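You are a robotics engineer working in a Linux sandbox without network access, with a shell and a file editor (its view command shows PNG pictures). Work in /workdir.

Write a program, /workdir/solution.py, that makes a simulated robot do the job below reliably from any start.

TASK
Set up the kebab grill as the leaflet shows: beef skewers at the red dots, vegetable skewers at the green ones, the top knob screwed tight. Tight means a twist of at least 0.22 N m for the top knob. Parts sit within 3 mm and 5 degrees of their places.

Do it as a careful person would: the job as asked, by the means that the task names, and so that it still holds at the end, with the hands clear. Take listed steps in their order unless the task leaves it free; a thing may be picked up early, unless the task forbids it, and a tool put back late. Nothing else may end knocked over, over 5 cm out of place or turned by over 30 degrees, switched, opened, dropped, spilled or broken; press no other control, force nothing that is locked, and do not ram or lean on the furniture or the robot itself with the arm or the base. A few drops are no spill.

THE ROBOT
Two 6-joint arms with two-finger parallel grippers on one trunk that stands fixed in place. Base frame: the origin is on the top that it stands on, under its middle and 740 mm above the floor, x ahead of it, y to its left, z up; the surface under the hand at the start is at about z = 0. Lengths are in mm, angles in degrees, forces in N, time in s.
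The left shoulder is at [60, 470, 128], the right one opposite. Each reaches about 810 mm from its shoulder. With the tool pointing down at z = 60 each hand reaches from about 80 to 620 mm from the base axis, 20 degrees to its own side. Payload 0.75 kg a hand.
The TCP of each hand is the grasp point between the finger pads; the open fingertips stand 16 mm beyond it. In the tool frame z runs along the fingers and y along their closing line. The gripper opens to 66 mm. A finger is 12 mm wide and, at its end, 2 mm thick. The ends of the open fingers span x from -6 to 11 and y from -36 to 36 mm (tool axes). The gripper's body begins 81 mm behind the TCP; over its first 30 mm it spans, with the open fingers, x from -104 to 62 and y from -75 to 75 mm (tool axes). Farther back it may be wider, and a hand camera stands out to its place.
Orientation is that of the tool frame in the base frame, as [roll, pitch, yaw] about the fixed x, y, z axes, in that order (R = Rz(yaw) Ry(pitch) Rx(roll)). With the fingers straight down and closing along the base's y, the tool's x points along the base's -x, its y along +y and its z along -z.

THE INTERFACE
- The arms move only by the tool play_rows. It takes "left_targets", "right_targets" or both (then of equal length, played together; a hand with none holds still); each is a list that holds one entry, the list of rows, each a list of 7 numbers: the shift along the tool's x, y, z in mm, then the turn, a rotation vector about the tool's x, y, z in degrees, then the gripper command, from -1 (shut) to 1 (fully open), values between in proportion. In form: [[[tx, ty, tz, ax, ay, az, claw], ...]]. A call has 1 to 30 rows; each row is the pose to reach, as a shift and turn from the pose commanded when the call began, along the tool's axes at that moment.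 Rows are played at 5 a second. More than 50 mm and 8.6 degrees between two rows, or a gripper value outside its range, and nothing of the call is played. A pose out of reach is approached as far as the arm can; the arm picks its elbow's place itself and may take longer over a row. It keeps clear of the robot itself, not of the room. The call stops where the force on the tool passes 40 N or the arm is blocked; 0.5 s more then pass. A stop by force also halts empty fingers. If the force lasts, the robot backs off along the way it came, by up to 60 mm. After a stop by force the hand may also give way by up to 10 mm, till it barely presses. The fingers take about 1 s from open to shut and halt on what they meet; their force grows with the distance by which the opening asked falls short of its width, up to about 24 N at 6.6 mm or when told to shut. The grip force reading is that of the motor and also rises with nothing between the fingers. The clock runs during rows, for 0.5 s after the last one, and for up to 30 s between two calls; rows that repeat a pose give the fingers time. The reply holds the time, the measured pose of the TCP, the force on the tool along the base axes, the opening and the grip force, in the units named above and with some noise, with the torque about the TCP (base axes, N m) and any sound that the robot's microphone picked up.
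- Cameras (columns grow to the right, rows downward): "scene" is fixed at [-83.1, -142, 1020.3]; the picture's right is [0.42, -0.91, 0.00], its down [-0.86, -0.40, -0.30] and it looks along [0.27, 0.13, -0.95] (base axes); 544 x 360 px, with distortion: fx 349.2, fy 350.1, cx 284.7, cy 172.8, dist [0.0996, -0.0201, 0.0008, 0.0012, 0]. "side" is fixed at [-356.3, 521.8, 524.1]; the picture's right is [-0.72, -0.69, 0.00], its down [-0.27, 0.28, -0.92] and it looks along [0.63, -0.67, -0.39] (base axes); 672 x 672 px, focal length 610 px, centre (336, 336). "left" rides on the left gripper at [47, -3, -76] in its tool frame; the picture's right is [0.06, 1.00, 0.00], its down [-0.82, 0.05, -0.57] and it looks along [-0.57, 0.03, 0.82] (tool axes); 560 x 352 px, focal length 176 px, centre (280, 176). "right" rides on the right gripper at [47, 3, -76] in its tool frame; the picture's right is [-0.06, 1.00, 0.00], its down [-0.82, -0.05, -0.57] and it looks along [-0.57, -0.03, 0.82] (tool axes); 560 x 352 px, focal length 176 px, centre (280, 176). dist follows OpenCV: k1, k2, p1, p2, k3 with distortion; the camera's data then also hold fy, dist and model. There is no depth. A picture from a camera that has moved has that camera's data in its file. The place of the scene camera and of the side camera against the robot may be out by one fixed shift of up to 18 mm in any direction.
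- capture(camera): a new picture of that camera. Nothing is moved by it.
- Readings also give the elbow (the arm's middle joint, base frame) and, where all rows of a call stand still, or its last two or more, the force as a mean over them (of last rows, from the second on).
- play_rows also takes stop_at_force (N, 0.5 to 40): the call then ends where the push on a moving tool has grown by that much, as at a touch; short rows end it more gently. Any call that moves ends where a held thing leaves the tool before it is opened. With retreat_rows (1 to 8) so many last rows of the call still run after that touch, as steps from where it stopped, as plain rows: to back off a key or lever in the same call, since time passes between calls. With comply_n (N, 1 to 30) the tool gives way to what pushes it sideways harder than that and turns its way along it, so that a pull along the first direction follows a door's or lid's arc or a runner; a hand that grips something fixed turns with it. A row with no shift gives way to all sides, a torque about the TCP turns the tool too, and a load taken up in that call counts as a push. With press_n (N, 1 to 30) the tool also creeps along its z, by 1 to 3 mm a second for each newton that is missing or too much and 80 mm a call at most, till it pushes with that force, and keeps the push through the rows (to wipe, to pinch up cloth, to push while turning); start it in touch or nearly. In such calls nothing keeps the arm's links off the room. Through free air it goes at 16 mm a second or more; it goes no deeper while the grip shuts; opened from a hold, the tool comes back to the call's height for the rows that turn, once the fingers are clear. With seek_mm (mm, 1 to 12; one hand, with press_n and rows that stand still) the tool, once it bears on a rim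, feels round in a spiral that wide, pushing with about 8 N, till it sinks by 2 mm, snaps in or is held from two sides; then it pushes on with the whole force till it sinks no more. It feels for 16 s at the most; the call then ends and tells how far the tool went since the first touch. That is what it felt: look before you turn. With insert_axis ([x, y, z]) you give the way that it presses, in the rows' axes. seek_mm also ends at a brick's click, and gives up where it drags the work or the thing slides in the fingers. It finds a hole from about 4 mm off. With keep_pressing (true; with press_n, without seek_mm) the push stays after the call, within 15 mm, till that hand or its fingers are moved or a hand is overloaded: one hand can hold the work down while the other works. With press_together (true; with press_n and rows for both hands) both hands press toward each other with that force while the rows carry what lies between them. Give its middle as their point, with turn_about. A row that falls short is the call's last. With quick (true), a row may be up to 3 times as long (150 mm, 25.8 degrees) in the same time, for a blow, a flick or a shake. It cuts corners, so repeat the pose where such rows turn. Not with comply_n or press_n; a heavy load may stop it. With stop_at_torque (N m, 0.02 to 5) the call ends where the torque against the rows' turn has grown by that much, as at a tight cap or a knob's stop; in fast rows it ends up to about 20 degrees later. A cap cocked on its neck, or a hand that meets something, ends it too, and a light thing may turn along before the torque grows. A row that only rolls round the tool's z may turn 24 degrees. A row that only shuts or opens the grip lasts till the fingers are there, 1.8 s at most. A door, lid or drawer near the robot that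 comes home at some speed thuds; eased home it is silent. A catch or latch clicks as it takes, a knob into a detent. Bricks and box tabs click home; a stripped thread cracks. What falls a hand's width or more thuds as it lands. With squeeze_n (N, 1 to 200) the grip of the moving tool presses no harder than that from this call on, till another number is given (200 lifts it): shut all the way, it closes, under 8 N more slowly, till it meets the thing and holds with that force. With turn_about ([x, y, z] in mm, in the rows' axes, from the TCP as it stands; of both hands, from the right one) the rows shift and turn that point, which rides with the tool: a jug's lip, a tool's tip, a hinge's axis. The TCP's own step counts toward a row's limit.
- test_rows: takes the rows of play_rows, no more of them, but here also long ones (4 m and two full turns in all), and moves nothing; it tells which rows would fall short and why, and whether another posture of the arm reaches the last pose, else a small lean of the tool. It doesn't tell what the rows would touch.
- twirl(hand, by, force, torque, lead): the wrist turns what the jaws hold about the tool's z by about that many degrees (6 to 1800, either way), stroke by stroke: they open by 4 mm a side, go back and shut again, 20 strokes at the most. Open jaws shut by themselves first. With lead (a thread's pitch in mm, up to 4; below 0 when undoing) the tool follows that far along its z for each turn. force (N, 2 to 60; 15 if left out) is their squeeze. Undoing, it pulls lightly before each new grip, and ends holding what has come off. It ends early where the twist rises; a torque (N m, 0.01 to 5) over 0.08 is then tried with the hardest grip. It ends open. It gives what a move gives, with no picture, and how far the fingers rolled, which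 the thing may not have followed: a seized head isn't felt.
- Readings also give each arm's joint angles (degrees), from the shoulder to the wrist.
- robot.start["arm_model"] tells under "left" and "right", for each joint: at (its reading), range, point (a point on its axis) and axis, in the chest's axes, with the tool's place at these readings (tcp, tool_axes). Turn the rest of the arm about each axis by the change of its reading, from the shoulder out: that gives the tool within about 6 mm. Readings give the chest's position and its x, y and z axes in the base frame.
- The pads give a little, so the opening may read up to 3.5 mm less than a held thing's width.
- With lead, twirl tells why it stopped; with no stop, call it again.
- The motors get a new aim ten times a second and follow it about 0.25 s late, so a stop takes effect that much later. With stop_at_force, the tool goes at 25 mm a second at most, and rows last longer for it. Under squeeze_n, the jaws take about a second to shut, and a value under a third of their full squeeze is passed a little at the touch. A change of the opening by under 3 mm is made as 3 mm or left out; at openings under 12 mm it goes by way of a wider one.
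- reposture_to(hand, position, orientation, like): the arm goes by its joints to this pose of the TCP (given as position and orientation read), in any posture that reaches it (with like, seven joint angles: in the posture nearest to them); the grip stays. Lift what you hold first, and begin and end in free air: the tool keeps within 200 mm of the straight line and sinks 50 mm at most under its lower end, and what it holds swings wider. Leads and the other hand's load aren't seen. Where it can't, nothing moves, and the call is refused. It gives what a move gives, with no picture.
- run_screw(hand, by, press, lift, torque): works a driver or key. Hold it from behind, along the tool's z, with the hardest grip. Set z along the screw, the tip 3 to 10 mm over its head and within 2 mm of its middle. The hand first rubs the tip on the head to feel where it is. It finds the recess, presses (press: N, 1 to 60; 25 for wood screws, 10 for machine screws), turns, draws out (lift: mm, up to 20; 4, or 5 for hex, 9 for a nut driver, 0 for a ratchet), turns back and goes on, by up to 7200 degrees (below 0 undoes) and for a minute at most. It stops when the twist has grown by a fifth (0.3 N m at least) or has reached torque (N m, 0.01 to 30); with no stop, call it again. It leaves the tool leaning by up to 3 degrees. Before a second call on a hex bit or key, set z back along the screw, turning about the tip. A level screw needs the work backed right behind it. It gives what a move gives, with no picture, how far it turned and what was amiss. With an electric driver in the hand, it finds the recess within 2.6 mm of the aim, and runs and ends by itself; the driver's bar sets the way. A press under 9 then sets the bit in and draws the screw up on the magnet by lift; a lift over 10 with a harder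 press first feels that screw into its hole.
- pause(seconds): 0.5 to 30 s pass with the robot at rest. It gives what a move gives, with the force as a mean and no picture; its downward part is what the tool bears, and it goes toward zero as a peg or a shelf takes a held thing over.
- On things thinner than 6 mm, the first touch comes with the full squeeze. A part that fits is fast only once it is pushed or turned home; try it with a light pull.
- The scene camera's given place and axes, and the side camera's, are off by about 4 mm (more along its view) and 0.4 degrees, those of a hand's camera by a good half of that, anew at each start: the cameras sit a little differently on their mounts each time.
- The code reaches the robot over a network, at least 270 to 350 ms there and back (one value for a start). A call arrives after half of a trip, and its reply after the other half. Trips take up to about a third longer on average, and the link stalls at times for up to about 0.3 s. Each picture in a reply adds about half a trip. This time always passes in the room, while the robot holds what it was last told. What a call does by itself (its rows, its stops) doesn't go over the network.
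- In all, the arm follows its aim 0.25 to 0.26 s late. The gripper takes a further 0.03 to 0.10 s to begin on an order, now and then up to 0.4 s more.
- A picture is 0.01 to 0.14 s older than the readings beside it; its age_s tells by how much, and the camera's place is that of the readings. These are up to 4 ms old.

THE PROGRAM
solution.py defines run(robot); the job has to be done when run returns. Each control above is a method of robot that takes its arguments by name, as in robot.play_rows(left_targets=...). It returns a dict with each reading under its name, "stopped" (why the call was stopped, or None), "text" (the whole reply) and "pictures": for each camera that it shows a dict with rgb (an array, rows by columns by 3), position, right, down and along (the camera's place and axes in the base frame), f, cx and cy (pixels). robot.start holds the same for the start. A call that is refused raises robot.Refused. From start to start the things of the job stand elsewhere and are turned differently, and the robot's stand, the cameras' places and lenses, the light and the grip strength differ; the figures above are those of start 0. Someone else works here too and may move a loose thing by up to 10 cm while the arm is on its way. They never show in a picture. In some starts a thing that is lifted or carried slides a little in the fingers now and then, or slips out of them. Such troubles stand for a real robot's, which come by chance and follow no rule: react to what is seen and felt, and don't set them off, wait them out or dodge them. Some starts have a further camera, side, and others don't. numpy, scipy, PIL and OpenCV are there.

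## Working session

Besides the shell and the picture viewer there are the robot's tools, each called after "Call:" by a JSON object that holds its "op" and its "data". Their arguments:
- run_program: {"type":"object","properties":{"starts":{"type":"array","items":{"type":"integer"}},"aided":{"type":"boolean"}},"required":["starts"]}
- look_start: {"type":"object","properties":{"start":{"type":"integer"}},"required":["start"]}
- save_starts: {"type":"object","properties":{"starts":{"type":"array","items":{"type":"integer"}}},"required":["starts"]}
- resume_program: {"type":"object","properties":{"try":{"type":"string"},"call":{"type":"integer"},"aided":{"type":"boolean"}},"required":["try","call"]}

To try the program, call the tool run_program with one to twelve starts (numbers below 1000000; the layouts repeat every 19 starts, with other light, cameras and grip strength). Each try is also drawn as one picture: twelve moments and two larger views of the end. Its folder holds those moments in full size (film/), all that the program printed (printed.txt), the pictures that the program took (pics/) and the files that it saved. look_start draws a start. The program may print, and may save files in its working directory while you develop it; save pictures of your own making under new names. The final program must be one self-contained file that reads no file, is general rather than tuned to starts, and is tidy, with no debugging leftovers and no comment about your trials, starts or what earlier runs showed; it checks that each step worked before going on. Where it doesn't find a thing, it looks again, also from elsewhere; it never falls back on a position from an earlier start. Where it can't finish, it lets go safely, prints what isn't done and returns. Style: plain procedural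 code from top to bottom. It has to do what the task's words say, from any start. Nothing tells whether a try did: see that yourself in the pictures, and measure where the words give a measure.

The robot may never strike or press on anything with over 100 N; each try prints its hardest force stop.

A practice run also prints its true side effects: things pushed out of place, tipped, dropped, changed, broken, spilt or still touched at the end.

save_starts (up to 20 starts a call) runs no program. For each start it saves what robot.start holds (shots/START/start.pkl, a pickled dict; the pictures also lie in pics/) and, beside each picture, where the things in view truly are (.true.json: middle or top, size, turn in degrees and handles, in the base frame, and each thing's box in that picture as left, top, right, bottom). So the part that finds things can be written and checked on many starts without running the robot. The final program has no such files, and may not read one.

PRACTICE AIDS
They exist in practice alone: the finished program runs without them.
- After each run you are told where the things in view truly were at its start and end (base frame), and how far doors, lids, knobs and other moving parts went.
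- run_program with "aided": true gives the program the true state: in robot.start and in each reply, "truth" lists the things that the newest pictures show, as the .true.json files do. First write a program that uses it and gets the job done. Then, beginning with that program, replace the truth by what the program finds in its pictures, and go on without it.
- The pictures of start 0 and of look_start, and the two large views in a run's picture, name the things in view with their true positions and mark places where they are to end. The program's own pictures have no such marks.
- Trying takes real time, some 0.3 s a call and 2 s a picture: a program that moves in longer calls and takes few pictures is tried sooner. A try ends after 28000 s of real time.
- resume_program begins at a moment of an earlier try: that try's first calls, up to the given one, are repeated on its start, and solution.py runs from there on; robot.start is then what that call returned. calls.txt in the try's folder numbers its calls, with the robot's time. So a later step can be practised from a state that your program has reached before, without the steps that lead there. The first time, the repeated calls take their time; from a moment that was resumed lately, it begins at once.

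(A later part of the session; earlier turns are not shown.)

```bash
cd /workdir && cat src/h_work.py
```

```text
# ---------------------------------------------------------------- choosing grasps

# height of the fingers' lowest corner on the part, how far they reach past its axis, its width, room to open, tilts by preference
GRASPS = {"collar": (1.5, 5, 56, 10, (53, 46, 57)), "guard": (141, 12, 45, 21, (50, 60, 40, 70)),
          "cup": (19, 11, 20, 24, (25, 33, 15, 42, 50)), "star": (5.5, 6, 25, 22, (20, 30, 10, 40, 50)),
          "knob": (3, 8, 33, 22, (20, 10, 28, 36)), "ring": (-6.5, 6, 25, 20, (20, 30, 10, 40)),
          **{k: (157, 8, 9.6, 26, (25, 35, 15, 45, 55)) for k in SKEWERS}}
# for a part that is only to be put elsewhere: the height at which it is pinched, and the widest angle from its axis
PINCHES = {"collar": (6, 160), "guard": (140, 120), "cup": (33, 90), "star": (12, 60), "knob": (11, 160), **{k: (168, 120) for k in SKEWERS}}
# height of the part's foot on the grill, how far above that it meets its guide, how far above it comes in, how far above it counts as home
SEATS = {"collar": (45, 175, 222, 4), "guard": (57, 10, 213, 5.5), "cup": (45, 12, 28, 4.5), "star": (222, 32, 46, 4),
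         "knob": (247, 8, 24, 3), **{k: (60, 27, 42, 5) for k in SKEWERS}}
# how much better it is to have the camera above the fingers than under them
OVERHEAD = {"collar": 0, "guard": 8, "cup": 3, "star": 0, "knob": 4, **{k: -12 for k in SKEWERS}}
AZIMUTHS = rad(np.arange(0, 360, 10))
BACK, LIFT = 45.0, 45.0


def grasp_pose(kind, tilt, roll, azimuth=0.0):
    """The tool's pose in the frame of the part that it holds."""
    low, past = GRASPS[kind][:2]
    return frame([0, 0, low + past * np.cos(tilt) + 6 * np.sin(tilt)], tool_axes(azimuth, tilt, roll)) @ frame([0, 0, past - 16])


def room_for(h, T, opening, skip=()):
    """How much room the arm has at each of these tool poses; the fingertips may come closer than the rest."""
    balls = hand_balls(opening)
    balls[:, 3] -= np.clip(balls[:, 2] + 20, 0, 30) * 0.3
    q = ik(h, T).reshape(-1, 6)
    return np.minimum(clearance(h, q, balls, tuple(skip) + (OTHER[h],)), 8 + joint_room(h, q)).reshape(T.shape[:-2])


def room_to_set(h, kind, T, top, skip=(), wide=0.75):
    """The room to back off from these tool poses, and to go straight up from them."""
    poses = [T @ frame([0, 0, -BACK])] + [raised(T, z) for z in np.linspace(0, top, 2 + int(top // 70))]
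    return room_for(h, np.stack(poses), GRASPS[kind][2] + wide * GRASPS[kind][3], skip).min(0)


def room_to_take(h, part, G):
    return room_to_set(h, part["kind"], part["T"] @ G, lift_for(part["kind"], part["T"]), [part["name"]], 1.0)


def lift_for(kind, T):
    """How far a part at this pose must be raised to be free, also of the post."""
    foot = apply(inv(grill["T"]), T[:3, 3])
    return max(SEATS[kind][0] + SEATS[kind][2] - foot[2], 10) if norm(foot[:2]) < 15 else LIFT


def seat_of(kind, place):
    """Where a part belongs: on the post, or on the peg of that number."""
    return grill["T"] @ frame(polar(0 if place is None else PEGS, (place or 0) * np.pi / 3, SEATS[kind][0]))


def choose_move(loose, places):
    """Takes the place that is hardest to fill, and gives it with the best part, hand and grasp, and the room that the arm has."""
    kind = loose[0]["kind"]
    G = np.array([[grasp_pose(kind, rad(tilt), roll, AZIMUTHS) for roll in (0, np.pi)] for tilt in GRASPS[kind][4]])
    take = np.array([[room_to_take(h, part, G) for h in HANDS] for part in loose])[..., None]
    q = np.array([[ik(h, part["T"] @ G) for h in HANDS] for part in loose])[..., None, :]
    liking = np.array([0, OVERHEAD[kind]])[:, None, None] - max(OVERHEAD[kind], 0) - 1.5 * np.arange(len(G))[:, None, None, None]
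    liking = liking + 0.03 * np.minimum(take, 40) - 0.5 * np.abs(q[..., 3])
    choices = []
    for place in places:
        T = seat_of(kind, place) @ G
        room = np.array([room_to_set(h, kind, T, SEATS[kind][2], [p["name"] for p in loose if on_seat(p, place, 30)]) for h in HANDS])
        room = np.minimum(take, room[..., None, :])
        if kind == "star":
            room = np.where(np.abs(wrap(AZIMUTHS[:, None] - AZIMUTHS, np.pi / 3)) < 0.01, room, -99)
        swirl = np.abs(q[..., 5] - np.array([ik(h, T)[..., None, :, 5] for h in HANDS]))
        worth = np.minimum(room, 18) + 3 * np.minimum(room - 6, 0) + liking - 3 * np.maximum(swirl - 2, 0)
        k = np.unravel_index(np.argmax(worth), worth.shape)
        choices.append((np.maximum(worth.max((1, 2, 3, 4, 5)), 0).sum(), place, loose[k[0]], HANDS[k[1]], G[k[2:5]], room[k]))
    return min(choices, key=lambda c: c[0] + 1000 * (c[-1] < 3))[1:]


def choose_pinch(part):
    """The hand and the grasp, as near the part's axis as can be, to take it from where it lies."""
    height, widest = PINCHES[part["kind"]]
    tilts = np.arange(20, widest + 1, 10)[:, None, None]
    G = frame([0, 0, height], tool_axes(AZIMUTHS, rad(tilts), np.array([[0], [np.pi]]))) @ frame([0, 0, min(GRASPS[part["kind"]][1], 7) - 16])
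    room = np.array([room_to_take(h, part, G) for h in HANDS])
    worth = np.minimum(room, 13) + 3 * np.minimum(room - 8, 0) - 0.15 * tilts + dice.uniform(0, 1, room.shape)
    k = np.unravel_index(np.argmax(worth), worth.shape)
    log("PINCH", part["name"], HANDS[k[0]], int(tilts.ravel()[k[1]]), int(k[2]), room[k])
    if room[k] < 2:
        trouble("there is no room to take the " + part["kind"])
    return HANDS[k[0]], G[k[1:]]


# ---------------------------------------------------------------- taking and carrying

def hold(h, part, G):
    """Notes the tool's pose on the part that it holds."""
    part["grasp"] = G
    balls = part_balls(part["kind"])
    arms[h]["load"] = np.c_[apply(inv(G), balls[:, :3]), balls[:, 3]]


def holding(h, part):
    return abs(arms[h]["opening"] + 1.5 - GRASPS[part["kind"]][2]) < 4.5


def check_hold(h, part):
    if not holding(h, part):
        trouble("the %s isn't in the fingers" % part["kind"])


def pinch_of(kind, G):
    """The frame on the part's axis where the pads press, with its y along their closing line."""
    return frame(apply(G, [0, 0, 16 - GRASPS[kind][1]]) * UP, turn(2, bearing(G[:3, 1]) - np.pi / 2))


def approach(h, part, G):
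    """Goes to just before the part, with a look at it from above and one from near."""
    kind, views = part["kind"], []
    park(OTHER[h])
    set_grip(h, GRASPS[kind][2] + GRASPS[kind][3])
    for lifts in ((80, 55, 30), (0,)):
        qs = ik(h, np.array([raised(part["T"] @ G @ frame([0, 0, -BACK]), z) for z in lifts]))
        if not any(travel(h, q) for q in qs[clearance(h, qs) > (12 if lifts[0] else 0)][:1]):
            if lifts[0]:
                continue
            trouble("there is no way to the " + kind)
        views.append(look(h))
        T, share = locate(views[-1:], kind, part["T"], 6 if len(views) > 1 else 22 if kind in SKEWERS else 14)
        log("locate", part["name"], share, T[:3, 3] - part["T"][:3, 3])
        if share < (0.4 if kind in SKEWERS else 0.5):
            trouble("the %s isn't where it was" % kind)
        T = T @ frame(R=turn(2, -wrap(bearing((inv(part["T"]) @ T)[:3, 0]), np.pi / 3) * (kind != "star")))
        part["T"] = T if len(views) == 1 or upright(T) else locate(views, kind, T, 3)[0]
        mark_part(part)


def grip(h, part, G):
    """Shuts the fingers on the part before them; the pads centre it and set its axis parallel to them."""
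    kind, T = part["kind"], part["T"]
    glide(h, T @ G @ frame([0, 0, -BACK + 10]), 0.3)
    glide(h, T @ G, 0.3)
    settle(h, (0, 0, 8), 1.2, 3)
    miss = miss_at(h, (0, 0, 8))
    if norm(miss) > 7:
        trouble("the fingers don't get round the " + kind)
    set_grip(h, 0)
    log("shut", miss, arms[h]["opening"], bot["reply"][h + "_grasp_force"])
    check_hold(h, part)
    pinch = pinch_of(kind, G)
    P = inv(arms[h]["T"]) @ T @ pinch
    P = nudge(np.r_[P[:3, 3] * [1, 0, 1], np.cross(P[:3, 2], unit(P[:3, 2] * [1, 0, 1]))]) @ frame(R=P[:3, :3])
    posts.pop(part["name"], None)
    hold(h, part, pinch @ inv(P))


def held_pose(h, part):
    return arms[h]["T"] @ inv(part["grasp"])


def lift(h, part):
    glide(h, raised(fk(h, arms[h]["goal"]), lift_for(part["kind"], held_pose(h, part))), 0.25)
    check_hold(h, part)


def bring(h, part, seats, top):
    """Carries the part to above that one of the seats which suits the arm best, and gives its number."""
    room = room_to_set(h, part["kind"], seats @ part["grasp"], top)
    qs = ik(h, raised(seats @ part["grasp"], top))
    worth = np.minimum(room, 20) - 0.5 * np.abs(qs[:, 3]) - 0.3 * np.abs(qs - arms[h]["q"]).sum(1)
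    best = [k for k in np.argsort(-worth)[:3] if room[k] > 1]
    for level in (True, False):
        for k in best:
            log("bring", level, room[k], deg(qs[k]))
            if travel(h, qs[k], 14, level):
                check_hold(h, part)
                return k
    trouble("there is no way to carry the " + part["kind"])


def measure_hold(h, part, view):
    """Finds in the hand's own picture how the part sits in the fingers."""
    kind, G = part["kind"], part["grasp"]
    pinch = pinch_of(kind, G)
    step, tip, most = {"star": (1.5, 3.0, 15), "guard": (1.0, 1.0, 30)}.get(kind, (0.75, 2.5, 20))
    x, z, pitch, yaw = (a.ravel() for a in np.meshgrid(np.arange(-4.5 // step, 5 // step + 1) * step, np.arange(-12, 4.1, 1.5),
                                                       rad(np.arange(-most, most + 0.1, tip)), rad(np.arange(-16, 17, 2) if kind == "star" else 0)))
    poses = view["tool"] @ inv(G) @ pinch @ frame(np.c_[x, 0 * x, z], turn(1, pitch) @ turn(2, yaw)) @ inv(pinch)
    score = edge_scores(view, part_edges(kind, G @ arms[h]["mount"]), inv(view["T"]) @ poses)
    cost = 0.004 * np.hypot(x, z) + (0.5 if kind == "knob" else 0.25) * np.abs(pitch)
    doubt = [1.0, 0.3, 1.0] + ([0.03] * 3 if kind == "star" else [0.008, 0.008 if kind == "knob" else 0.02, 1e-4])
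    T, share = best_fit([view], lambda _, C: part_edges(kind, C), poses, score, cost, pinch[2, 3], lambda T: ((T @ pinch)[:3, :3], doubt), 7)
    log("hold", kind, share, *(lambda D: (D[:3, 3], deg(rotvec(D[:3, :3]))))(inv(pinch) @ G @ inv(view["tool"]) @ T @ pinch))
    log("note", view.update(kind=kind, G0=G, G1=inv(T) @ view["tool"], holder=view["tool"], share=share))
    if share > 0.45:
        hold(h, part, inv(T) @ view["tool"])


def watch(h, part):
    """Takes the other hand to where it sees a held skewer from the side, clear of the holder's next moves; gives its picture or None."""
    T, closing = held_pose(h, part), arms[h]["T"][:3, 1]
    alike = np.array([p["T"][:3, 3] - T[:3, 3] for p in parts if p["kind"] == part["kind"] and p is not part])

    def liking(ways):
        aside = np.abs(np.cross(ways[:, None], alike)[..., 2]).min(1)
        return (0.02 + (ways @ closing) ** 4) * np.clip(aside / 40, 0.3, 1)

    walls, last = walls_round(T), ik(h, raised(arms[h]["T"], -50) @ frame([0, 0, -BACK]))
    sweep = np.vstack([arm_posts(h), arm_posts(h, last)]) - [0, 0, 0, 25, 0]
    posts["sweep"] = sweep[sweep[:, 2] > 8]
    P = apply(T, np.vstack([polar(8, np.arange(4) * np.pi / 2, z) for z in (5, 30, 60, 100)]))
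    view = peer(OTHER[h], P, walls, (110, 280), (-5, 28), liking)
    del posts["sweep"]
    return view


def sight_skewer(h, part, view, bare):
    """The grasp on a skewer as the other hand's picture shows it, by the food and by the rod's end if that is bare; None if unseen."""
    kind, G = part["kind"], part["grasp"]
    pinch = pinch_of(kind, G)

    def swung(pitch, z):
        return view["tools"][h] @ inv(G) @ pinch @ frame(polar(0, pitch, z), turn(1, pitch)) @ inv(pinch)

    pitch, z = (a.ravel() for a in np.meshgrid(rad(np.arange(-21, 21.1, 0.35)), np.arange(-15, 13 if bare else 28, 1.5)))
    score = food_scores(view, kind, swung(pitch, z)) - 0.4 * np.abs(pitch) - 0.005 * np.abs(z)
    k = np.argmax(score)
    fine = pitch[k] + rad(np.arange(-1.4, 1.41, 0.07))
    rod = rod_scores(view, swung(fine, z[k])) * np.exp(-0.5 * ((fine - pitch[k]) / rad(0.9)) ** 2)
    log("side", score[k], -165 * pitch[k], z[k], "rod", rod.max(), -165 * fine[np.argmax(rod)], "square", abs(unit(view["T"][:3, 3] - held_pose(h, part)[:3, 3]) @ arms[h]["T"][:3, 1]))
    log("note", view.update(kind=kind, G1=G, holder=view["tools"][h], side=True))
    if score[k] < 0.4:
        return None
    return inv(swung(fine[np.argmax(rod)] if bare and rod.max() > 40 else pitch[k], z[k] * (abs(z[k]) > 5))) @ view["tools"][h]


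def base_in_place(h, view):
    """Checks the base in a picture of that hand, past its load."""
    for *centre, r in arms[h]["load"]:
        cover(view, centre + r * np.vstack([np.eye(3), -np.eye(3)]) * 1.3, 2, arms[h]["mount"])
    return fit_base(view, 0.8)


# ---------------------------------------------------------------- setting parts on the grill

# The skewers are all left leaning the same way round the post. The star is turned to meet them, and then back to right them.
LEAN, STAR_TURN = 6.0, rad(-1.8)


def round_post(place):
    return grill["T"][:3, :3] @ polar(1, (place + 1.5) * np.pi / 3)


def on_seat(part, place, high=None):
    """Whether the part stands on that seat, or no higher than given above it."""
    kind = part["kind"]
    off = part["T"][:3, 3] - seat_of(kind, place)[:3, 3]
    return upright(part["T"]) and norm(off[:2]) < (11 if kind in SKEWERS else 4.5) and -8 < off[2] < (high or SEATS[kind][3])


def sits_well(part, place):
    """Whether the part is on its seat, and a skewer leans as it should."""
    off = (part["T"] - seat_of(part["kind"], place))[:3, 3]
    return on_seat(part, place) and (part["kind"] not in SKEWERS or norm((off - LEAN * round_post(place))[:2]) < 4.5)


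def note_placed(part, place):
    kind = part["kind"]
    part.update(placed=True, place=place)
    posts.pop(part["name"], None)
    x, y, z = apply(inv(grill["T"]), seat_of(kind, place)[:3, 3] + (LEAN / 2 * round_post(place) if kind in SKEWERS else 0))
    grill["on"][part["name"]] = [[x, y, r, z + foot, z + top] for r, foot, top in SHAPES[kind]]
    mark_base()


def note_loose(part):
    part["placed"] = False
    grill["on"].pop(part["name"], None)
    mark_part(part)


def foot_of(h, part, seat):
    return apply(inv(seat), held_pose(h, part)[:3, 3])


def sink(h, part, seat, z, pace=0.15):
    """Sends the part's foot to that height over the seat; gives the height that it gets to."""
    glide(h, raised(seat @ part["grasp"], z), pace)
    check_hold(h, part)
    log("  at", float(z), foot_of(h, part, seat), bot["reply"][h + "_force"])
    return foot_of(h, part, seat)[2]


def wiggle(h, part, seat, z, sizes=(1.5, 3.0, 4.5, 6.0)):
    """Circles and twists the part, ever wider, where it bears at that height; True as soon as it sinks."""
    a = np.arange(19) * np.pi / 6
    for size in sizes:
        ways = frame(polar(size * np.minimum(1, np.minimum(a, a[::-1])), 1.3 * a, z - 8), turn(2, rad(1.5 * size) * np.sin(a)))
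        play(h, ik(h, seat @ ways @ part["grasp"]))
        log("  wiggle", size, foot_of(h, part, seat)[2], bot["reply"][h + "_force"])
< truncated lines 299-395 >
...p.pi / 3)) @ inv(seat_of(kind, place)), T[:3, 3]), deg(bearing((inv(seat) @ T)[:3, 0])))
    if not base_in_place(h, view):
        mark_part(part)
        find_base(h)
        if not on_seat(part, place):
            trouble("the base has been moved")
        return True
    return sits_well(part, place) or part["touches"] > 2 and (on_seat(part, place) or z < SEATS[kind][3])


def mount(h, part, G, place):
    """Takes the part and sets it in its place; where it doesn't sit well, grips it again and presses it home."""
    kind = part["kind"]
    approach(h, part, G)
    there = on_seat(part, place)
    grip(h, part, G)
    if there:
        seat = frame(seat_of(kind, place)[:3, 3], part["T"][:3, :3])
    else:
        lift(h, part)
        seat = insert(h, part, place)
    for attempt in range(4):
        if leave(h, part, place, seat):
            note_placed(part, place)
            return
        if attempt < 3:
            grip(h, part, G)
            if not push_home(h, part, seat, -7):
                break
    trouble("the %s doesn't stay in its place" % kind)


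def inspect_handles():
    """Looks from above how the skewers lean; the first that the star would miss counts as loose again."""
    view = look_down(apply(grill["T"], [0, 0, 240]), 0, 66, (110, 260))
    for part in [p for p in parts if p["kind"] in SKEWERS and p["placed"] and view]:
        T, share = locate([view], part["kind"], frame(seat_of(part["kind"], part["place"])[:3, 3]), 10, 0.5)
        log("handle", part["place"], share, apply(frame(R=turn(2, -part["place"] * np.pi / 3)) @ inv(seat_of(part["kind"], part["place"])), T[:3, 3]))
        part["T"] = T if share > 0.6 else part["T"]
        if not sits_well(part, part["place"]) and part["touches"] < 5:
            note_loose(part)
            return False
    return True


def star_at(a):
    return seat_of("star", None) @ frame(R=turn(2, a))


def star_turn(part):
    return wrap(bearing((inv(grill["T"]) @ part["T"])[:3, 0]), np.pi / 3)


def star_is_true(part):
    return abs(star_turn(part) - STAR_TURN) < rad(min(0.8 + 0.15 * part["touches"], 2.6))


def true_star(part):
    """Turns the star by one of its rings, caged between the fingers, till a picture shows it turned as it should be."""
    G = np.vstack([grasp_pose("ring", rad(tilt), roll, np.pi - roll + rad([0, -20, 20])) for tilt in GRASPS["ring"][4] for roll in (0, np.pi)])
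    G = (frame(R=turn(2, AZIMUTHS[::6])) @ frame([PEGS, 0, 0]) @ G[:, None]).reshape(-1, 4, 4)
    room = np.array([np.min([room_to_set(h, "ring", star_at(a) @ G, 0, [part["name"]]) for a in (STAR_TURN, star_turn(part))], 0) for h in HANDS])
    i, k = np.unravel_index(np.argmax(np.minimum(room, 13) - np.linspace(0, 3, len(G))), room.shape)
    h, G, aim, back = HANDS[i], G[k], STAR_TURN, frame([0, 0, -BACK])
    log("TRUE", h, room[i, k], deg(np.arccos(-G[2, 2])), deg(star_turn(part)), deg(ik(h, star_at(aim) @ G)))
    bot["busy"] = h, part
    park(OTHER[h])
    set_grip(h, 43)
    if room[i, k] < 3 or not travel(h, ik(h, star_at(star_turn(part)) @ G @ back)):
        trouble("there is no way to the star's rings")
    for attempt in range(4):
        glide(h, star_at(star_turn(part)) @ G, 0.3)
        set_grip(h, 26, 2)
        glide(h, star_at(aim) @ G, 0.1)
        settle(h, (0, 0, 10), 0.7, 3)
        log("caged", miss_at(h, (0, 0, 10)), arms[h]["opening"])
        set_grip(h, 43, 2)
        glide(h, star_at(aim) @ G @ back, 0.3)
        T, share = locate([look(h)], "star", star_at(aim), 3, 2.0)
        part.update(T=T, touches=part["touches"] + 1)
        log("trued", share, apply(inv(star_at(0)), T[:3, 3]), deg(aim), deg(star_turn(part)))
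        if share < 0.45 or not on_seat(part, None):
            trouble("the star isn't seen on its seat")
        if star_is_true(part):
            return
        aim -= np.clip(0.6 * (star_turn(part) - STAR_TURN), -rad(1.2), rad(1.2))


# ---------------------------------------------------------------- screwing the knob down

PITCH, TIGHT = 1.25, 0.33


def knob_poses(G, a, z):
    return seat_of("knob", None) @ frame(polar(0, a, z), turn(2, a)) @ G


def stroke_lengths(h, G, skip):
    """By how many steps the arm can turn the knob clockwise from each of the azimuths."""
    T = knob_poses(G, AZIMUTHS, 0)
    q = ik(h, T)
    fits = (room_for(h, np.stack([T, raised(T, -10)]), 48, skip).min(0) > 9) & (np.abs(q - np.roll(q, 1, 0)).max(1) < 0.6)
    return [max(int(np.argmin(np.r_[np.roll(fits[::-1], k + 1)[:30], False])) - 1, 0) for k in range(len(fits))]


def knob_height(h, z):
    """The knob's height over its seat in a new picture, or None if it isn't seen near that height."""
    seat = seat_of("knob", None)
    T, share = locate([look(h)], "knob", np.array([raised(seat, z + dz) for dz in (0, -3, 3)]), 2, 2.0)
    log("knob at", share, apply(inv(seat), T[:3, 3]))
    return T[2, 3] - seat[2, 3] if share > 0.42 else None


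def tighten(h, part, G, high, z):
    """Turns the knob on in small steps, reading the twist beyond that of the open hand; True once it is tight."""
    twists = []
    for k, a in enumerate(high - rad(np.arange(3, 49, 3))):
        if k == 3:
            set_grip(h, 0)
            check_hold(h, part)
        play(h, [ik(h, knob_poses(G, a, z))] * 3)
        twists.append(bot["reply"][h + "_moment"][2])
        net = np.array(twists[3:]) - np.median(twists[:3])
        log("  twist", 100 * np.array(twists[-1:]), 100 * net[-1:], arms[h]["opening"])
        if len(net) > 1 and net[-2:].min() > TIGHT:
            return True
    return np.median(net[-6:]) > 0.25


def screw_down(part):
    """Turns the knob down the stud, stroke by stroke, till it is tight."""
    ways = [(h, grasp_pose("knob", rad(tilt), 0)) for h in HANDS for tilt in (20, 28)]
    lengths = np.array([stroke_lengths(h, G, [part["name"]]) for h, G in ways])
    i, k = np.unravel_index(np.argmax(lengths - np.array([0, 2, 0, 2])[:, None]), lengths.shape)
    (h, G), high, low = ways[i], AZIMUTHS[k], AZIMUTHS[k] - lengths[i, k] * AZIMUTHS[1]
    a, z, drop = (high + low) / 2, part["T"][2, 3] - seat_of("knob", None)[2, 3], PITCH * (high - low) / (2 * np.pi)
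    log("range", deg(low), deg(high), z, i)
    bot["busy"] = h, part
    park(OTHER[h])
    set_grip(h, 52)
    if high - low < rad(50) or not travel(h, ik(h, knob_poses(G, a, z) @ frame([0, 0, -BACK]))):
        trouble("there is no way back to the knob")
    z = knob_height(h, z)
    if z is None:
        trouble("the knob isn't on the stud")
    glide(h, knob_poses(G, a, z), 0.3)
    stiff = False
    for stroke in range(int(14 * PITCH / drop)):
        follow(h, ik(h, knob_poses(G, np.linspace(a, high, 60), z)), 1.15)
        settle(h, (0, 0, 8), 1.5, 2)
        seen = knob_height(h, z) if stiff or stroke % 4 == 3 else None
        z = z if seen is None else (z + seen) / 2
        if stiff and tighten(h, part, G, high, z):
            break
        if not stiff:
            set_grip(h, 0)
            check_hold(h, part)
        start = high - stiff * rad(48)
        stiff = follow(h, ik(h, knob_poses(G, np.linspace(start, low, 60), np.linspace(z, z - drop, 60))), 1.0, stop_at_torque=0.2)
        a = low + wrap(bearing((inv(knob_poses(G, low, 0) @ inv(G)) @ arms[h]["T"] @ inv(G))[:3, 0]) - (high - low) / 2) + (high - low) / 2
        z = max(z - drop * (high - a) / (high - low), -10)
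        log("stroke", stroke, stiff, deg(a), z, apply(inv(seat_of("knob", None)), apply(arms[h]["T"], inv(G)[:3, 3])), bot["reply"][h + "_force"], 100 * np.array(bot["reply"][h + "_moment"]), arms[h]["opening"])
        set_grip(h, 46)
        if stiff:
            renew_aim(h)
    else:
        trouble("the knob doesn't get tight")
    set_grip(h, 50, 2)
    glide(h, fk(h, arms[h]["goal"]) @ frame([0, 0, -BACK]), 0.3)
    if z > -3.5:
        trouble("the knob is stuck high on the stud")
    part["tight"] = True


# ---------------------------------------------------------------- after a trouble

def put_down(h, part):
    """Puts the held part on a free piece of the table, as upright as the arm can; a long one that can't stand is laid down."""
    kind, G = part["kind"], part["grasp"]
    spots = GRID[::8, ::8].reshape(-1, 3)
    spots = spots[(spots[:, 0] > 100) & (spots[:, 0] < 460) & (np.abs(spots[:, 1]) < 320)]
    worth = np.minimum(gap_to_posts(spots[:, None] + 5 * UP, 0, np.vstack(list(posts.values()))), size_of(kind) + 55) - 0.05 * np.abs(spots[:, 1])
    spots = spots[np.argsort(-worth - dice.uniform(0, 12, len(spots)))[:14]] + UP * grill["T"][2, 3]
    for tilt in rad([90, -90] if kind in SKEWERS else [0, 90, -90] if kind == "guard" else [0, 20, -20, 40, -40, 60, -60, 90, -90]):
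        R = Rotation.from_rotvec(tilt * unit(G[:3, 1] * [1, 1, 0])).as_matrix()
        height = max(min(r, 14 if kind in SKEWERS else r) * abs(np.sin(tilt)) - foot * np.cos(tilt) for r, foot, _ in SHAPES[kind])
        rest = frame(UP * (height + 1) - R[:, 2] * [1, 1, 0] * SHAPES[kind][-1][2] / 2, R)
        seats = (frame(spots)[:, None] @ frame(R=turn(2, AZIMUTHS[::2])) @ rest).reshape(-1, 4, 4)
        room = np.minimum(room_to_set(h, kind, seats @ G, 50), clearance(h, ik(h, raised(seats @ G, 20))))
        if room.max() > 7:
            seats = seats[room > 7]
            seat = seats[bring(h, part, seats, 50)]
            log("PUT DOWN", part["name"], deg(tilt), seat[:3, 3])
            sink(h, part, seat, 0)
            return release(h, part)
    trouble("there is no room to put the %s down" % kind)


def free_hand(h, part):
    """Puts down what the hand still holds, and takes both hands away; gives the pose at which the part was last had."""
    arm = arms[h]
    posts.pop("sweep", None)
    last = held_pose(h, part) if len(arm["load"]) else part["T"]
    if len(arm["load"]) and holding(h, part):
        lift(h, part)
        park(OTHER[h])
        put_down(h, part)
        last = part["T"]
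    arm["load"] = NOTHING
    posts.pop(part["name"], None)
    if arm["opening"] < GRASPS[part["kind"]][2] + 6:
        set_grip(h, GRASPS[part["kind"]][2] + 0.75 * GRASPS[part["kind"]][3])
    for away in (lambda T: T @ frame([0, 0, -BACK]), lambda T: raised(T, 90)):
        T = fk(h, arm["goal"])
        gaps = clearance(h, line(h, T, away(T)))
        if gaps.min() > min(gaps[0], 8) - 3:
            glide(h, away(T))
    slabs["unknown"] = on_table(last[:3, 3]), np.array([130, 130, min(SHAPES[part["kind"]][-1][2] + 15, max(arm["T"][2, 3] - 40, 20))])
    for hand in (h, OTHER[h]):
        park(hand)
    del slabs["unknown"]
    return last


def recover(h, part):
    """Frees the hand and finds the part again, which may have been moved, have fallen, or have slid into its place."""
    kind = part["kind"]
    note_loose(part)
    last, B = free_hand(h, part), grill["T"]
    if norm((last - B)[:2, 3]) < RIM:
        find_base(h)
        last = grill["T"] @ inv(B) @ last
    if kind in SKEWERS and not any("grasp" in p for p in parts if p["kind"] in SKEWERS):
        return note_rack(look("scene"))
    near = [k for k in free_places(kind) if norm((last - seat_of(kind, k))[:2, 3]) < 20]
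    guesses = [above_seat(kind, seat_of(kind, k)) for k in near] + [part["T"][None]] * int(norm((last - part["T"])[:2, 3]) < 20 and not near)
    find_again(part, apply(last, [0, 0, SHAPES[kind][-1][2] / 2]) * [1, 1, 0], guesses)
    if kind == "guard" and not upright(part["T"]):
        ends = part["T"], part["T"] @ frame([0, 0, SHAPES[kind][0][2]], turn(0, np.pi))
        part["T"] = max(ends, key=lambda T: choose_move([dict(part, T=T)], [None])[-1])
    for place in free_places(kind):
        if sits_well(part, place) or kind == "knob" and on_seat(dict(part, T=raised(part["T"], 5)), place):
            note_placed(part, place)


# ---------------------------------------------------------------- the job

STEPS = {"collar": [None], "guard": [None], "cup": range(6), SKEWERS[0]: (1, 3, 5), SKEWERS[1]: (0, 2, 4), "star": [None], "knob": [None]}


def the(kind):
    return next(p for p in parts if p["kind"] == kind)


def free_places(kind):
    return [k for k in STEPS[kind] if not any(p["kind"] == kind and p["placed"] and p["place"] == k for p in parts)]


def still_to_do():
    return [kind for kind in STEPS for _ in free_places(kind)] + ["tightening"] * (not any(p.get("tight") for p in parts))


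def do_step(kind):
    """Sets one part of that kind, or brings one nearer to being set."""
    if kind == "tightening":
        return screw_down(the("knob"))
    loose, places = [p for p in parts if p["kind"] == kind and not p["placed"]], free_places(kind)
    if not loose:
        bot["busy"] = HANDS[0], add_part(kind, on_table([280, 0]))
        trouble("a %s is still to be found" % kind)
    if kind == "star" and not inspect_handles():
        return None
    if kind == "knob" and not star_is_true(the("star")):
        return true_star(the("star"))
    astray = [(p, k) for p in loose for k in places if norm((p["T"] - seat_of(kind, k))[:2, 3]) < 35]
    place, part, h, G, room = choose_move([astray[0][0]], [astray[0][1]]) if astray else choose_move(loose, places)
    log("MOUNT", part["name"], place, h, room, deg(np.arccos(-G[2, 2])), "under" if G[2, 0] < 0 else "over", deg(ik(h, part["T"] @ G)))
    bot["busy"] = h, part
    if room > 2:
        return mount(h, part, G, place)
    h, G = choose_pinch(part)
    bot["busy"] = h, part
    approach(h, part, G)
    grip(h, part, G)
    return recover(h, part)


def assemble():
    """Does the leaflet's steps in their order, and recovers from a limited number of troubles."""
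    troubles = 0
    for _ in range(60):
        if not still_to_do() or troubles > 12:
            return
        try:
            if bot["busy"]:
                recover(*bot["busy"])
            bot["busy"] = None
            do_step(still_to_do()[0])
            bot["busy"] = None
        except RuntimeError as why:
            print("Trying again:", why)
            log("TROUBLE", why)
            troubles += 1
        checkpoint("trouble" if bot["busy"] else "step")


def finish():
    """Leaves both hands empty and clear; a part that can't be put on the table is lowered till it rests on something."""
    for _ in range(2):
        try:
            if bot["busy"]:
                free_hand(*bot["busy"])
            for h in HANDS:
                park(h)
            return
        except RuntimeError as why:
            print("While clearing up:", why)
        for h in [h for h in HANDS if len(arms[h]["load"])]:
            follow(h, line(h, arms[h]["T"], raised(arms[h]["T"], 10 - arms[h]["T"][2, 3])), 0.2, stop_at_force=12)
            set_grip(h, FULL, 3)
            arms[h]["load"] = NOTHING


def run(robot):
    wake(robot)
    try:
        stand_clear()
        survey()
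        assemble()
    except RuntimeError as why:
        print("Stopped:", why)
    finish()
    print("Not done: " + ", ".join(still_to_do()) if still_to_do() else "The grill is set up and its knob is tight.")
```

```bash
cd /workdir && sed -n 295,400p src/h_work.py
```

```text
    for size in sizes:
        ways = frame(polar(size * np.minimum(1, np.minimum(a, a[::-1])), 1.3 * a, z - 8), turn(2, rad(1.5 * size) * np.sin(a)))
        play(h, ik(h, seat @ ways @ part["grasp"]))
        log("  wiggle", size, foot_of(h, part, seat)[2], bot["reply"][h + "_force"])
        if foot_of(h, part, seat)[2] < z - 3:
            return True
    return False


def push_home(h, part, seat, start):
    """Lowers the part along its guide till it bears, with a wiggle where it sticks; True if it may be let go there."""
    kind = part["kind"]
    home = 22 if kind == "star" else SEATS[kind][3]
    for level in np.linspace(max(start, -7), -7, 1 + int(np.ceil(max(start + 7, 0) / 22))):
        z = sink(h, part, seat, level)
        if z > max(level + 7, home):
            if kind in SKEWERS or not wiggle(h, part, seat, z):
                return False
            z = sink(h, part, seat, level)
    if kind in ("guard", "knob"):
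        wiggle(h, part, seat, z, [2.0])
        z = sink(h, part, seat, -7)
    if z < -3.5:
        z = sink(h, part, seat, -13)
    return -7 < z < home


def lower(h, part, seat):
    """Lines the part up just over its guide and lowers it; True if it goes on."""
    (_, entry, top, _), foot = SEATS[part["kind"]], inv(part["grasp"])[:3, 3]
    if top > entry + 25:
        sink(h, part, seat, top, 0.2)
        settle(h, foot, 1.5, 2)
    for level in np.linspace(top, entry + 6, 2 + (top - entry) // 24)[1:]:
        z = sink(h, part, seat, level)
        if z > level + 7 and not (part["kind"] not in SKEWERS and wiggle(h, part, seat, z)):
            return False
    settle(h, foot, 0.7, 4)
    return push_home(h, part, seat, entry - 11)


def insert(h, part, place):
    """Carries the held part to its place and onto its guide, measuring anew for each try; gives the seat, turned as the part is."""
    kind, top, spin = part["kind"], SEATS[part["kind"]][2], None
    turns = frame(R=turn(2, AZIMUTHS[::6] if kind == "star" else AZIMUTHS))
    for attempt in range(6 if kind in SKEWERS else 4):
        spin = turns[bring(h, part, seat_of(kind, place) @ turns, top)] if spin is None else spin
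        view = look(h)
        if kind not in SKEWERS:
            measure_hold(h, part, view)
        if not base_in_place(h, view):
            find_base(OTHER[h])
            spin = None
            continue
        seat = seat_of(kind, place) @ spin
        side = watch(h, part) if kind in SKEWERS else None
        G = sight_skewer(h, part, side, True) if side else None
        if G is not None:
            hold(h, part, G)
        aside = polar(4.0, bearing((seat @ part["grasp"])[:3, 2]) + np.pi * attempt) * (kind in SKEWERS and attempt > (3 if side else 0))
        leans = [(p["T"] - seat_of(p["kind"], p["place"]))[:3, 3] @ round_post(p["place"]) for p in parts if p["kind"] in SKEWERS and p["placed"]]
        if lower(h, part, frame(aside) @ seat @ frame(R=turn(2, np.mean(leans) / PEGS if kind == "star" else 0))):
            G = sight_skewer(h, part, look(OTHER[h]), False) if side else None
            tip = np.zeros(3) if G is None else apply(inv(seat) @ arms[h]["T"], inv(G)[:3, 3])
            if norm(tip[:2]) < 8 and tip[2] < 12:
                return seat
        sink(h, part, seat, top, 0.3)
    trouble("the %s doesn't go on" % kind)


def release(h, part):
    width, spare = GRASPS[part["kind"]][2:4]
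    check_hold(h, part)
    part["T"] = held_pose(h, part)
    set_grip(h, width + 0.75 * spare, 2)
    arms[h]["load"] = NOTHING
    glide(h, fk(h, arms[h]["goal"]) @ frame([0, 0, -BACK]), 0.3)


def above_seat(kind, seat):
    """The poses at which a part may be found on its guide."""
    return np.array([raised(seat, z) for z in np.arange(-5 * (kind == "knob"), 1 if kind in SKEWERS else min(SEATS[kind][1], 25) + 5, 5)])


def leave(h, part, place, seat):
    """Gives the part its last touch, lets go and looks where it is."""
    kind, z = part["kind"], foot_of(h, part, seat)[2]
    aim = raised(seat, z - 3) @ frame(R=turn(2, STAR_TURN * (kind == "star")))
    if kind in SKEWERS:
        pivot = raised(seat, 13)[:3, 3]
        glide(h, nudge(np.r_[pivot, np.cross(UP, round_post(place)) * (LEAN + 1.5) / 155]) @ frame(-pivot) @ raised(aim, 2) @ part["grasp"], 0.1)
        settle(h, (0, 0, 8), 1.2, 3)
        aim = frame(LEAN * round_post(place)) @ aim
    else:
        sink(h, part, aim if z < 6 or kind != "star" else raised(held_pose(h, part), -3), 0)
    release(h, part)
    view = look(h)
    T, share = locate([view], kind, above_seat(kind, seat), 10 if kind in SKEWERS else 3, 0.5 if kind in SKEWERS else 4.0)
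    part["T"] = T if share > 0.5 else raised(aim, 3)
    part["touches"] += 1
    log("LEFT", part["name"], share, apply(frame(R=turn(2, -(place or 0) * np.pi / 3)) @ inv(seat_of(kind, place)), T[:3, 3]), deg(bearing((inv(seat) @ T)[:3, 0])))
    if not base_in_place(h, view):
        mark_part(part)
        find_base(h)
        if not on_seat(part, place):
            trouble("the base has been moved")
```

```bash
cd /workdir && cat src/a_kin.py src/b_plan.py
```

```text
import numpy as np
import cv2
from scipy import ndimage
from scipy.optimize import least_squares
from scipy.spatial.transform import Rotation

# ---------------------------------------------------------------- geometry and kinematics

HANDS = ("left", "right")
OTHER = {"left": "right", "right": "left"}
SHOULDER = {"left": np.array([60.0, 470.0, 128.0]), "right": np.array([60.0, -470.0, 128.0])}
UPPER, BEND, FORE, TOOL = 305.85, np.radians(11.227), 300.0, 199.7
JOINT_LOW = np.radians([-168, -85, 27, -168, 14, -170.0])
JOINT_HIGH = np.radians([168, 66, 143, 168, 121, 170.0])
UP = np.array([0.0, 0.0, 1.0])
rad, deg, norm = np.radians, np.degrees, np.linalg.norm


def turn(axis, a):
    """Rotations by the angles a about coordinate axis 0, 1 or 2."""
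    a = np.asarray(a, float)
    i, j = (axis + 1) % 3, (axis + 2) % 3
    R = np.zeros(a.shape + (3, 3))
    R[..., axis, axis] = 1
    R[..., i, i] = R[..., j, j] = np.cos(a)
    R[..., j, i] = np.sin(a)
    R[..., i, j] = -np.sin(a)
    return R


def frame(p=(0, 0, 0), R=np.eye(3)):
    p = np.asarray(p, float)
    T = np.zeros(np.broadcast_shapes(p.shape[:-1], R.shape[:-2]) + (4, 4))
    T[..., :3, :3], T[..., :3, 3], T[..., 3, 3] = R, p, 1
    return T


def inv(T):
    return np.linalg.inv(T)


def apply(T, P):
    return np.asarray(P, float) @ np.swapaxes(T[..., :3, :3], -1, -2) + (T[:3, 3] if T.ndim == 2 else T[:, None, :3, 3])


def rotvec(R):
    return Rotation.from_matrix(R).as_rotvec()


def nudge(x):
    """Frame from a shift and a rotation vector."""
    return frame(x[:3], cv2.Rodrigues(np.array(x[3:6], float))[0])


def wrap(a, period=2 * np.pi):
    return (a + period / 2) % period - period / 2


def unit(v):
    return v / np.maximum(norm(v, axis=-1, keepdims=True), 1e-9)


def polar(r, a, z=0.0):
    return np.stack(np.broadcast_arrays(r * np.cos(a), r * np.sin(a), z), -1).astype(float)


def bearing(v):
    return np.arctan2(v[..., 1], v[..., 0])


def chain(h, q):
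    """Elbow and wrist places and the rotations of upper arm, forearm, wrist and tool."""
    q = np.asarray(q, float)
    R1 = turn(2, q[..., 0]) @ turn(1, q[..., 1])
    R2 = R1 @ turn(1, q[..., 2]) @ turn(2, q[..., 3])
    R3 = R2 @ turn(1, q[..., 4])
    elbow = SHOULDER[h] + UPPER * (R1 @ np.array([np.sin(BEND), 0, np.cos(BEND)]))
    return elbow, elbow + FORE * R2[..., 2], R1, R2, R3, R3 @ turn(2, q[..., 5])


def fk(h, q):
    _, wrist, _, _, _, R = chain(h, q)
    return frame(wrist + TOOL * R[..., 2], R)


def ik(h, T):
    """Elbow-up joint angles for tool poses; out of reach the elbow comes out straight."""
    w = T[..., :3, 3] - TOOL * T[..., :3, 2] - SHOULDER[h]
    c = np.clip(((w * w).sum(-1) - UPPER ** 2 - FORE ** 2) / (2 * UPPER * FORE), -1, 1)
    e = np.arccos(c)
    s = np.arctan2(np.hypot(w[..., 0], w[..., 1]), w[..., 2]) - np.arctan2(FORE * np.sin(e), UPPER + FORE * c)
    M = np.swapaxes(turn(2, bearing(w)) @ turn(1, s + e), -1, -2) @ T[..., :3, :3]
    return np.stack([bearing(w), s - BEND, e + BEND, np.arctan2(M[..., 1, 2], M[..., 0, 2]),
                     np.arccos(np.clip(M[..., 2, 2], -1, 1)), np.arctan2(M[..., 2, 1], -M[..., 2, 0])], -1)


def jacobian(h, q, point=None):
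    elbow, wrist, R1, R2, R3, R = chain(h, q)
    point = wrist + TOOL * R[:, 2] if point is None else point
    axes = np.array([UP, R1[:, 1], R1[:, 1], R2[:, 2], R2[:, 1], R3[:, 2]])
    at = np.array([SHOULDER[h], SHOULDER[h], elbow, wrist, wrist, wrist])
    return np.vstack([np.cross(axes, point - at).T, axes.T])


def tool_axes(azimuth, tilt, roll=0.0):
    """Tool pointing down with its tip swung toward the azimuth; at roll 0 its camera hangs underneath."""
    return turn(2, azimuth) @ turn(1, np.pi - np.asarray(tilt)) @ turn(2, roll)


def read_pose(reply, h):
    return frame(reply[h + "_position"], Rotation.from_euler("xyz", reply[h + "_orientation"], degrees=True).as_matrix())


# ---------------------------------------------------------------- clearance and path planning

arms = {h: {} for h in HANDS}
posts = {}      # name -> upright cylinders as rows of x, y, radius, foot, top
slabs = {}      # name -> (frame, half sizes) of a box
dice = np.random.default_rng(0)

BODY = np.array([[x, y, -86, 16] for x in (-10, 10) for y in np.linspace(-61, 61, 8)]
                + [[53, 0, -82, 11], [35, 0, -86, 6], [24, 0, -97, 9], [-14, 0, -117, 30], [-26, 0, -96, 16],
                   [0, 0, -160, 42], [0, 0, -200, 42], [-55, 0, -124, 16]]
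                + [[x, y, z, 19] for x, z in ((-80, -122), (-96, -113)) for y in (-10, 10)], float)
LEVERS = np.array([500, 500, 400, 150, 220, 100.0])


def hand_balls(opening):
    """Balls (x, y, z, radius) that fill the fingers and the gripper, in the tool frame."""
    rows = []
    for z in (15, 11, 6, 0, -8, -17, -28, -40, -50, -64):
        grow = min(16 - z, 62) * 24 / 62
        r = 1 + grow / 2
        wide = max((6 + grow if z > -60 else 22) - r, 0)
        rows += [[x, s * (opening / 2 + r), z, r] for x in (-wide, 0, wide) for s in (-1, 1)]
    return np.vstack([rows, BODY])


def arm_balls(h, q, balls):
    """Centres and radii of the balls of the hand and the two links, for rows of joint angles."""
    elbow, wrist, _, _, _, R = chain(h, q)
    hand = apply(frame(wrist + TOOL * R[..., 2], R), balls[:, :3])
    t = np.linspace(0, 1, 8)[None, :-1, None]
    fore = elbow[:, None] + t * (wrist - elbow)[:, None]
    upper = elbow[:, None] + t[:, 1:6] * (SHOULDER[h] - elbow)[:, None]
    return np.concatenate([hand, fore, upper], 1), np.r_[balls[:, 3], 55, 48, 32, 30, 30, 38, 42, np.full(5, 48)]


def arm_posts(h, q=None):
    """The arm without its load, as upright cylinders."""
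    C, radii = arm_balls(h, (arms[h]["q"] if q is None else q)[None], hand_balls(arms[h]["opening"]))
    return np.c_[C[0, :, :2], radii, C[0, :, 2] - radii, C[0, :, 2] + radii]


def gap_to_posts(C, radii, rows):
    dr = np.hypot(C[..., 0, None] - rows[:, 0], C[..., 1, None] - rows[:, 1]) - rows[:, 2]
    dz = np.maximum(rows[:, 3] - C[..., 2, None], C[..., 2, None] - rows[:, 4])
    d = np.hypot(np.maximum(dr, 0), np.maximum(dz, 0)) + np.minimum(np.maximum(dr, dz), 0)
    return (d.min(-1) - radii).min(-1)


def joint_room(h, q):
    """How many degrees the joints are from the ends of their ranges, and the wrist from the waist's axis."""
    read = q - arms[h]["offset"]
    out = UPPER * np.sin(q[..., 1] + BEND) + FORE * np.sin(q[..., 1] + q[..., 2])
    return np.minimum(deg(np.minimum(read - JOINT_LOW, JOINT_HIGH - read).min(-1)), (out - 65) / 5)


def clearance(h, q, balls=None, skip=(), give=0.0):
    """Least gap between the arm with its load and all else, for rows of joint angles; -99 outside the joints' ranges."""
    q = np.atleast_2d(q)
    gap = np.full(len(q), -99.0)
    ok = joint_room(h, q) >= -give
    if not ok.any():
        return gap
    if balls is None:
        balls = np.vstack([hand_balls(arms[h]["opening"]), arms[h]["load"]])
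    C, radii = arm_balls(h, q[ok], balls)
    C = C.astype(np.float32)
    n = len(balls)
    least = (C[..., 2] - radii).min(1)
    rows = np.array([r for name, group in posts.items() if name not in skip for r in group], np.float32)
    least = np.minimum(least, gap_to_posts(C, radii, rows))
    least = np.minimum(least, gap_to_posts(C[:, :n], radii[:n], np.array(
        [[*SHOULDER[h][:2], 108, 0, 20], [*SHOULDER[h][:2], 70, 0, 175]], np.float32)))
    for name, (T, half) in slabs.items():
        if name not in skip:
            d = np.abs((C - T[:3, 3].astype(np.float32)) @ T[:3, :3].astype(np.float32)) - half
            least = np.minimum(least, (norm(np.maximum(d, 0), axis=-1) + np.minimum(d.max(-1), 0) - radii).min(1))
    big = np.flatnonzero(radii[:n] > 8)
    own = norm(C[:, big, None] - C[:, None, [n + 1, n + 2, n + 3, n + 4, n + 7, n + 8, n + 9, n + 10]], axis=-1)
    least = np.minimum(least, 5 * (own - radii[big, None] - 30).min((1, 2)))
    mate = OTHER[h]
    if mate not in skip:
        D, sizes = arm_balls(mate, arms[mate]["q"][None], np.vstack([hand_balls(arms[mate]["opening"]), arms[mate]["load"]]))
        D, sizes = D[0, sizes > 4].astype(np.float32), sizes[sizes > 4]
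        square = (C * C).sum(-1)[..., None] + (D * D).sum(-1) - 2 * C @ D.T
        least = np.minimum(least, ((np.sqrt(np.maximum(square, 0)) - sizes).min(-1) - radii).min(1) - 15)
    gap[ok] = least
    return gap


def find_path(h, start, goal, joints_of, weights, low, high, margin=20.0):
    """Joint angles along a clear path between two configurations, or None."""
    ends = np.array([start, goal])
    give = max(0.1 - joint_room(h, joints_of(ends)[0]), 0)
    slack = np.minimum(clearance(h, joints_of(ends), give=give), margin) - 1.5
    if slack[1] < -20:
        return None

    def between(a, b, step=12.0):
        return np.linspace(a, b, int(norm((b - a) * weights) / step) + 2)

    def clear(a, b, ease=1.0):
        c = between(a, b)
        q = joints_of(c)
        if np.abs(np.diff(q, axis=0)).max() > 0.5:
            return False
        need = np.minimum((slack + 0.15 * norm((c[:, None] - ends) * weights, axis=-1)).min(1), ease * margin)
        return all((clearance(h, q[k::4], give=give) >= need[k::4]).all() for k in (2, 0, 1, 3) if k < len(q))

    route = [start, goal] if clear(start, goal) else None
    trees = [[(start, -1)], [(goal, -1)]]
    for n in range(0 if route else 800):
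        tree, mate, ease = trees[n % 2], trees[1 - n % 2], np.clip(1.15 - n / 1000, 0.65, 1)
        aim = dice.uniform(low, high)
        if n % 3:
            aim = np.clip(ends[0] + dice.uniform() * (ends[1] - ends[0]) + dice.normal(0, 130, len(aim)) / weights, low, high)
        i = int(np.argmin([norm((c - aim) * weights) for c, _ in tree]))
        aim = tree[i][0] + (aim - tree[i][0]) * min(1, dice.uniform(50, 220) / norm((aim - tree[i][0]) * weights))
        if not clear(tree[i][0], aim, ease):
            continue
        tree.append((aim, i))
        j = int(np.argmin([norm((c - aim) * weights) for c, _ in mate]))
        if clear(aim, mate[j][0], ease):
            halves = []
            for t, k in ((tree, len(tree) - 1), (mate, j)):
                halves.append([])
                while k >= 0:
                    halves[-1].append(t[k][0])
                    k = t[k][1]
            route = halves[n % 2][::-1] + halves[1 - n % 2]
            break
    if route is None:
        return None
    for _ in range(30 if len(route) > 2 else 0):
        i, j = sorted(dice.choice(len(route) - 1, 2, replace=False))
        a = route[i] + dice.uniform() * (route[i + 1] - route[i])
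        b = route[j] + dice.uniform() * (route[j + 1] - route[j])
        if clear(a, b):
            route = route[:i + 1] + [a, b] + route[j + 1:]
    return joints_of(np.vstack([start] + [between(a, b, 5.0)[1:] for a, b in zip(route, route[1:])]))


def free_path(h, q, margin=20.0):
    return find_path(h, arms[h]["q"], q, lambda c: c, LEVERS, JOINT_LOW, JOINT_HIGH, margin)


def level_path(h, T, margin=20.0):
    """A path on which the tool turns about the vertical alone, so that its load stays upright."""
    now = fk(h, arms[h]["q"])
    spin = T[:3, :3] @ now[:3, :3].T
    angle = np.arctan2(spin[1, 0] - spin[0, 1], spin[0, 0] + spin[1, 1])
    lean = rotvec(turn(2, -angle) @ spin)
    for total in (angle, angle - np.sign(angle) * 2 * np.pi):
        start, goal = np.r_[now[:3, 3], 0, 0], np.r_[T[:3, 3], total, 1]

        def joints_of(c):
            return ik(h, frame(c[:, :3], turn(2, c[:, 3]) @ Rotation.from_rotvec(c[:, 4:] * lean).as_matrix() @ now[:3, :3]))

        low = np.r_[np.minimum(start, goal)[:3] - [200, 200, 20], min(total, 0) - 1, 0]
        high = np.r_[np.maximum(start, goal)[:3] + [200, 200, 220], max(total, 0) + 1, 1]
        path = find_path(h, start, goal, joints_of, np.array([1, 1, 1, 170, 1 + 200 * norm(lean)]), low, high, margin)
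        if path is not None:
            return path
    return None
```

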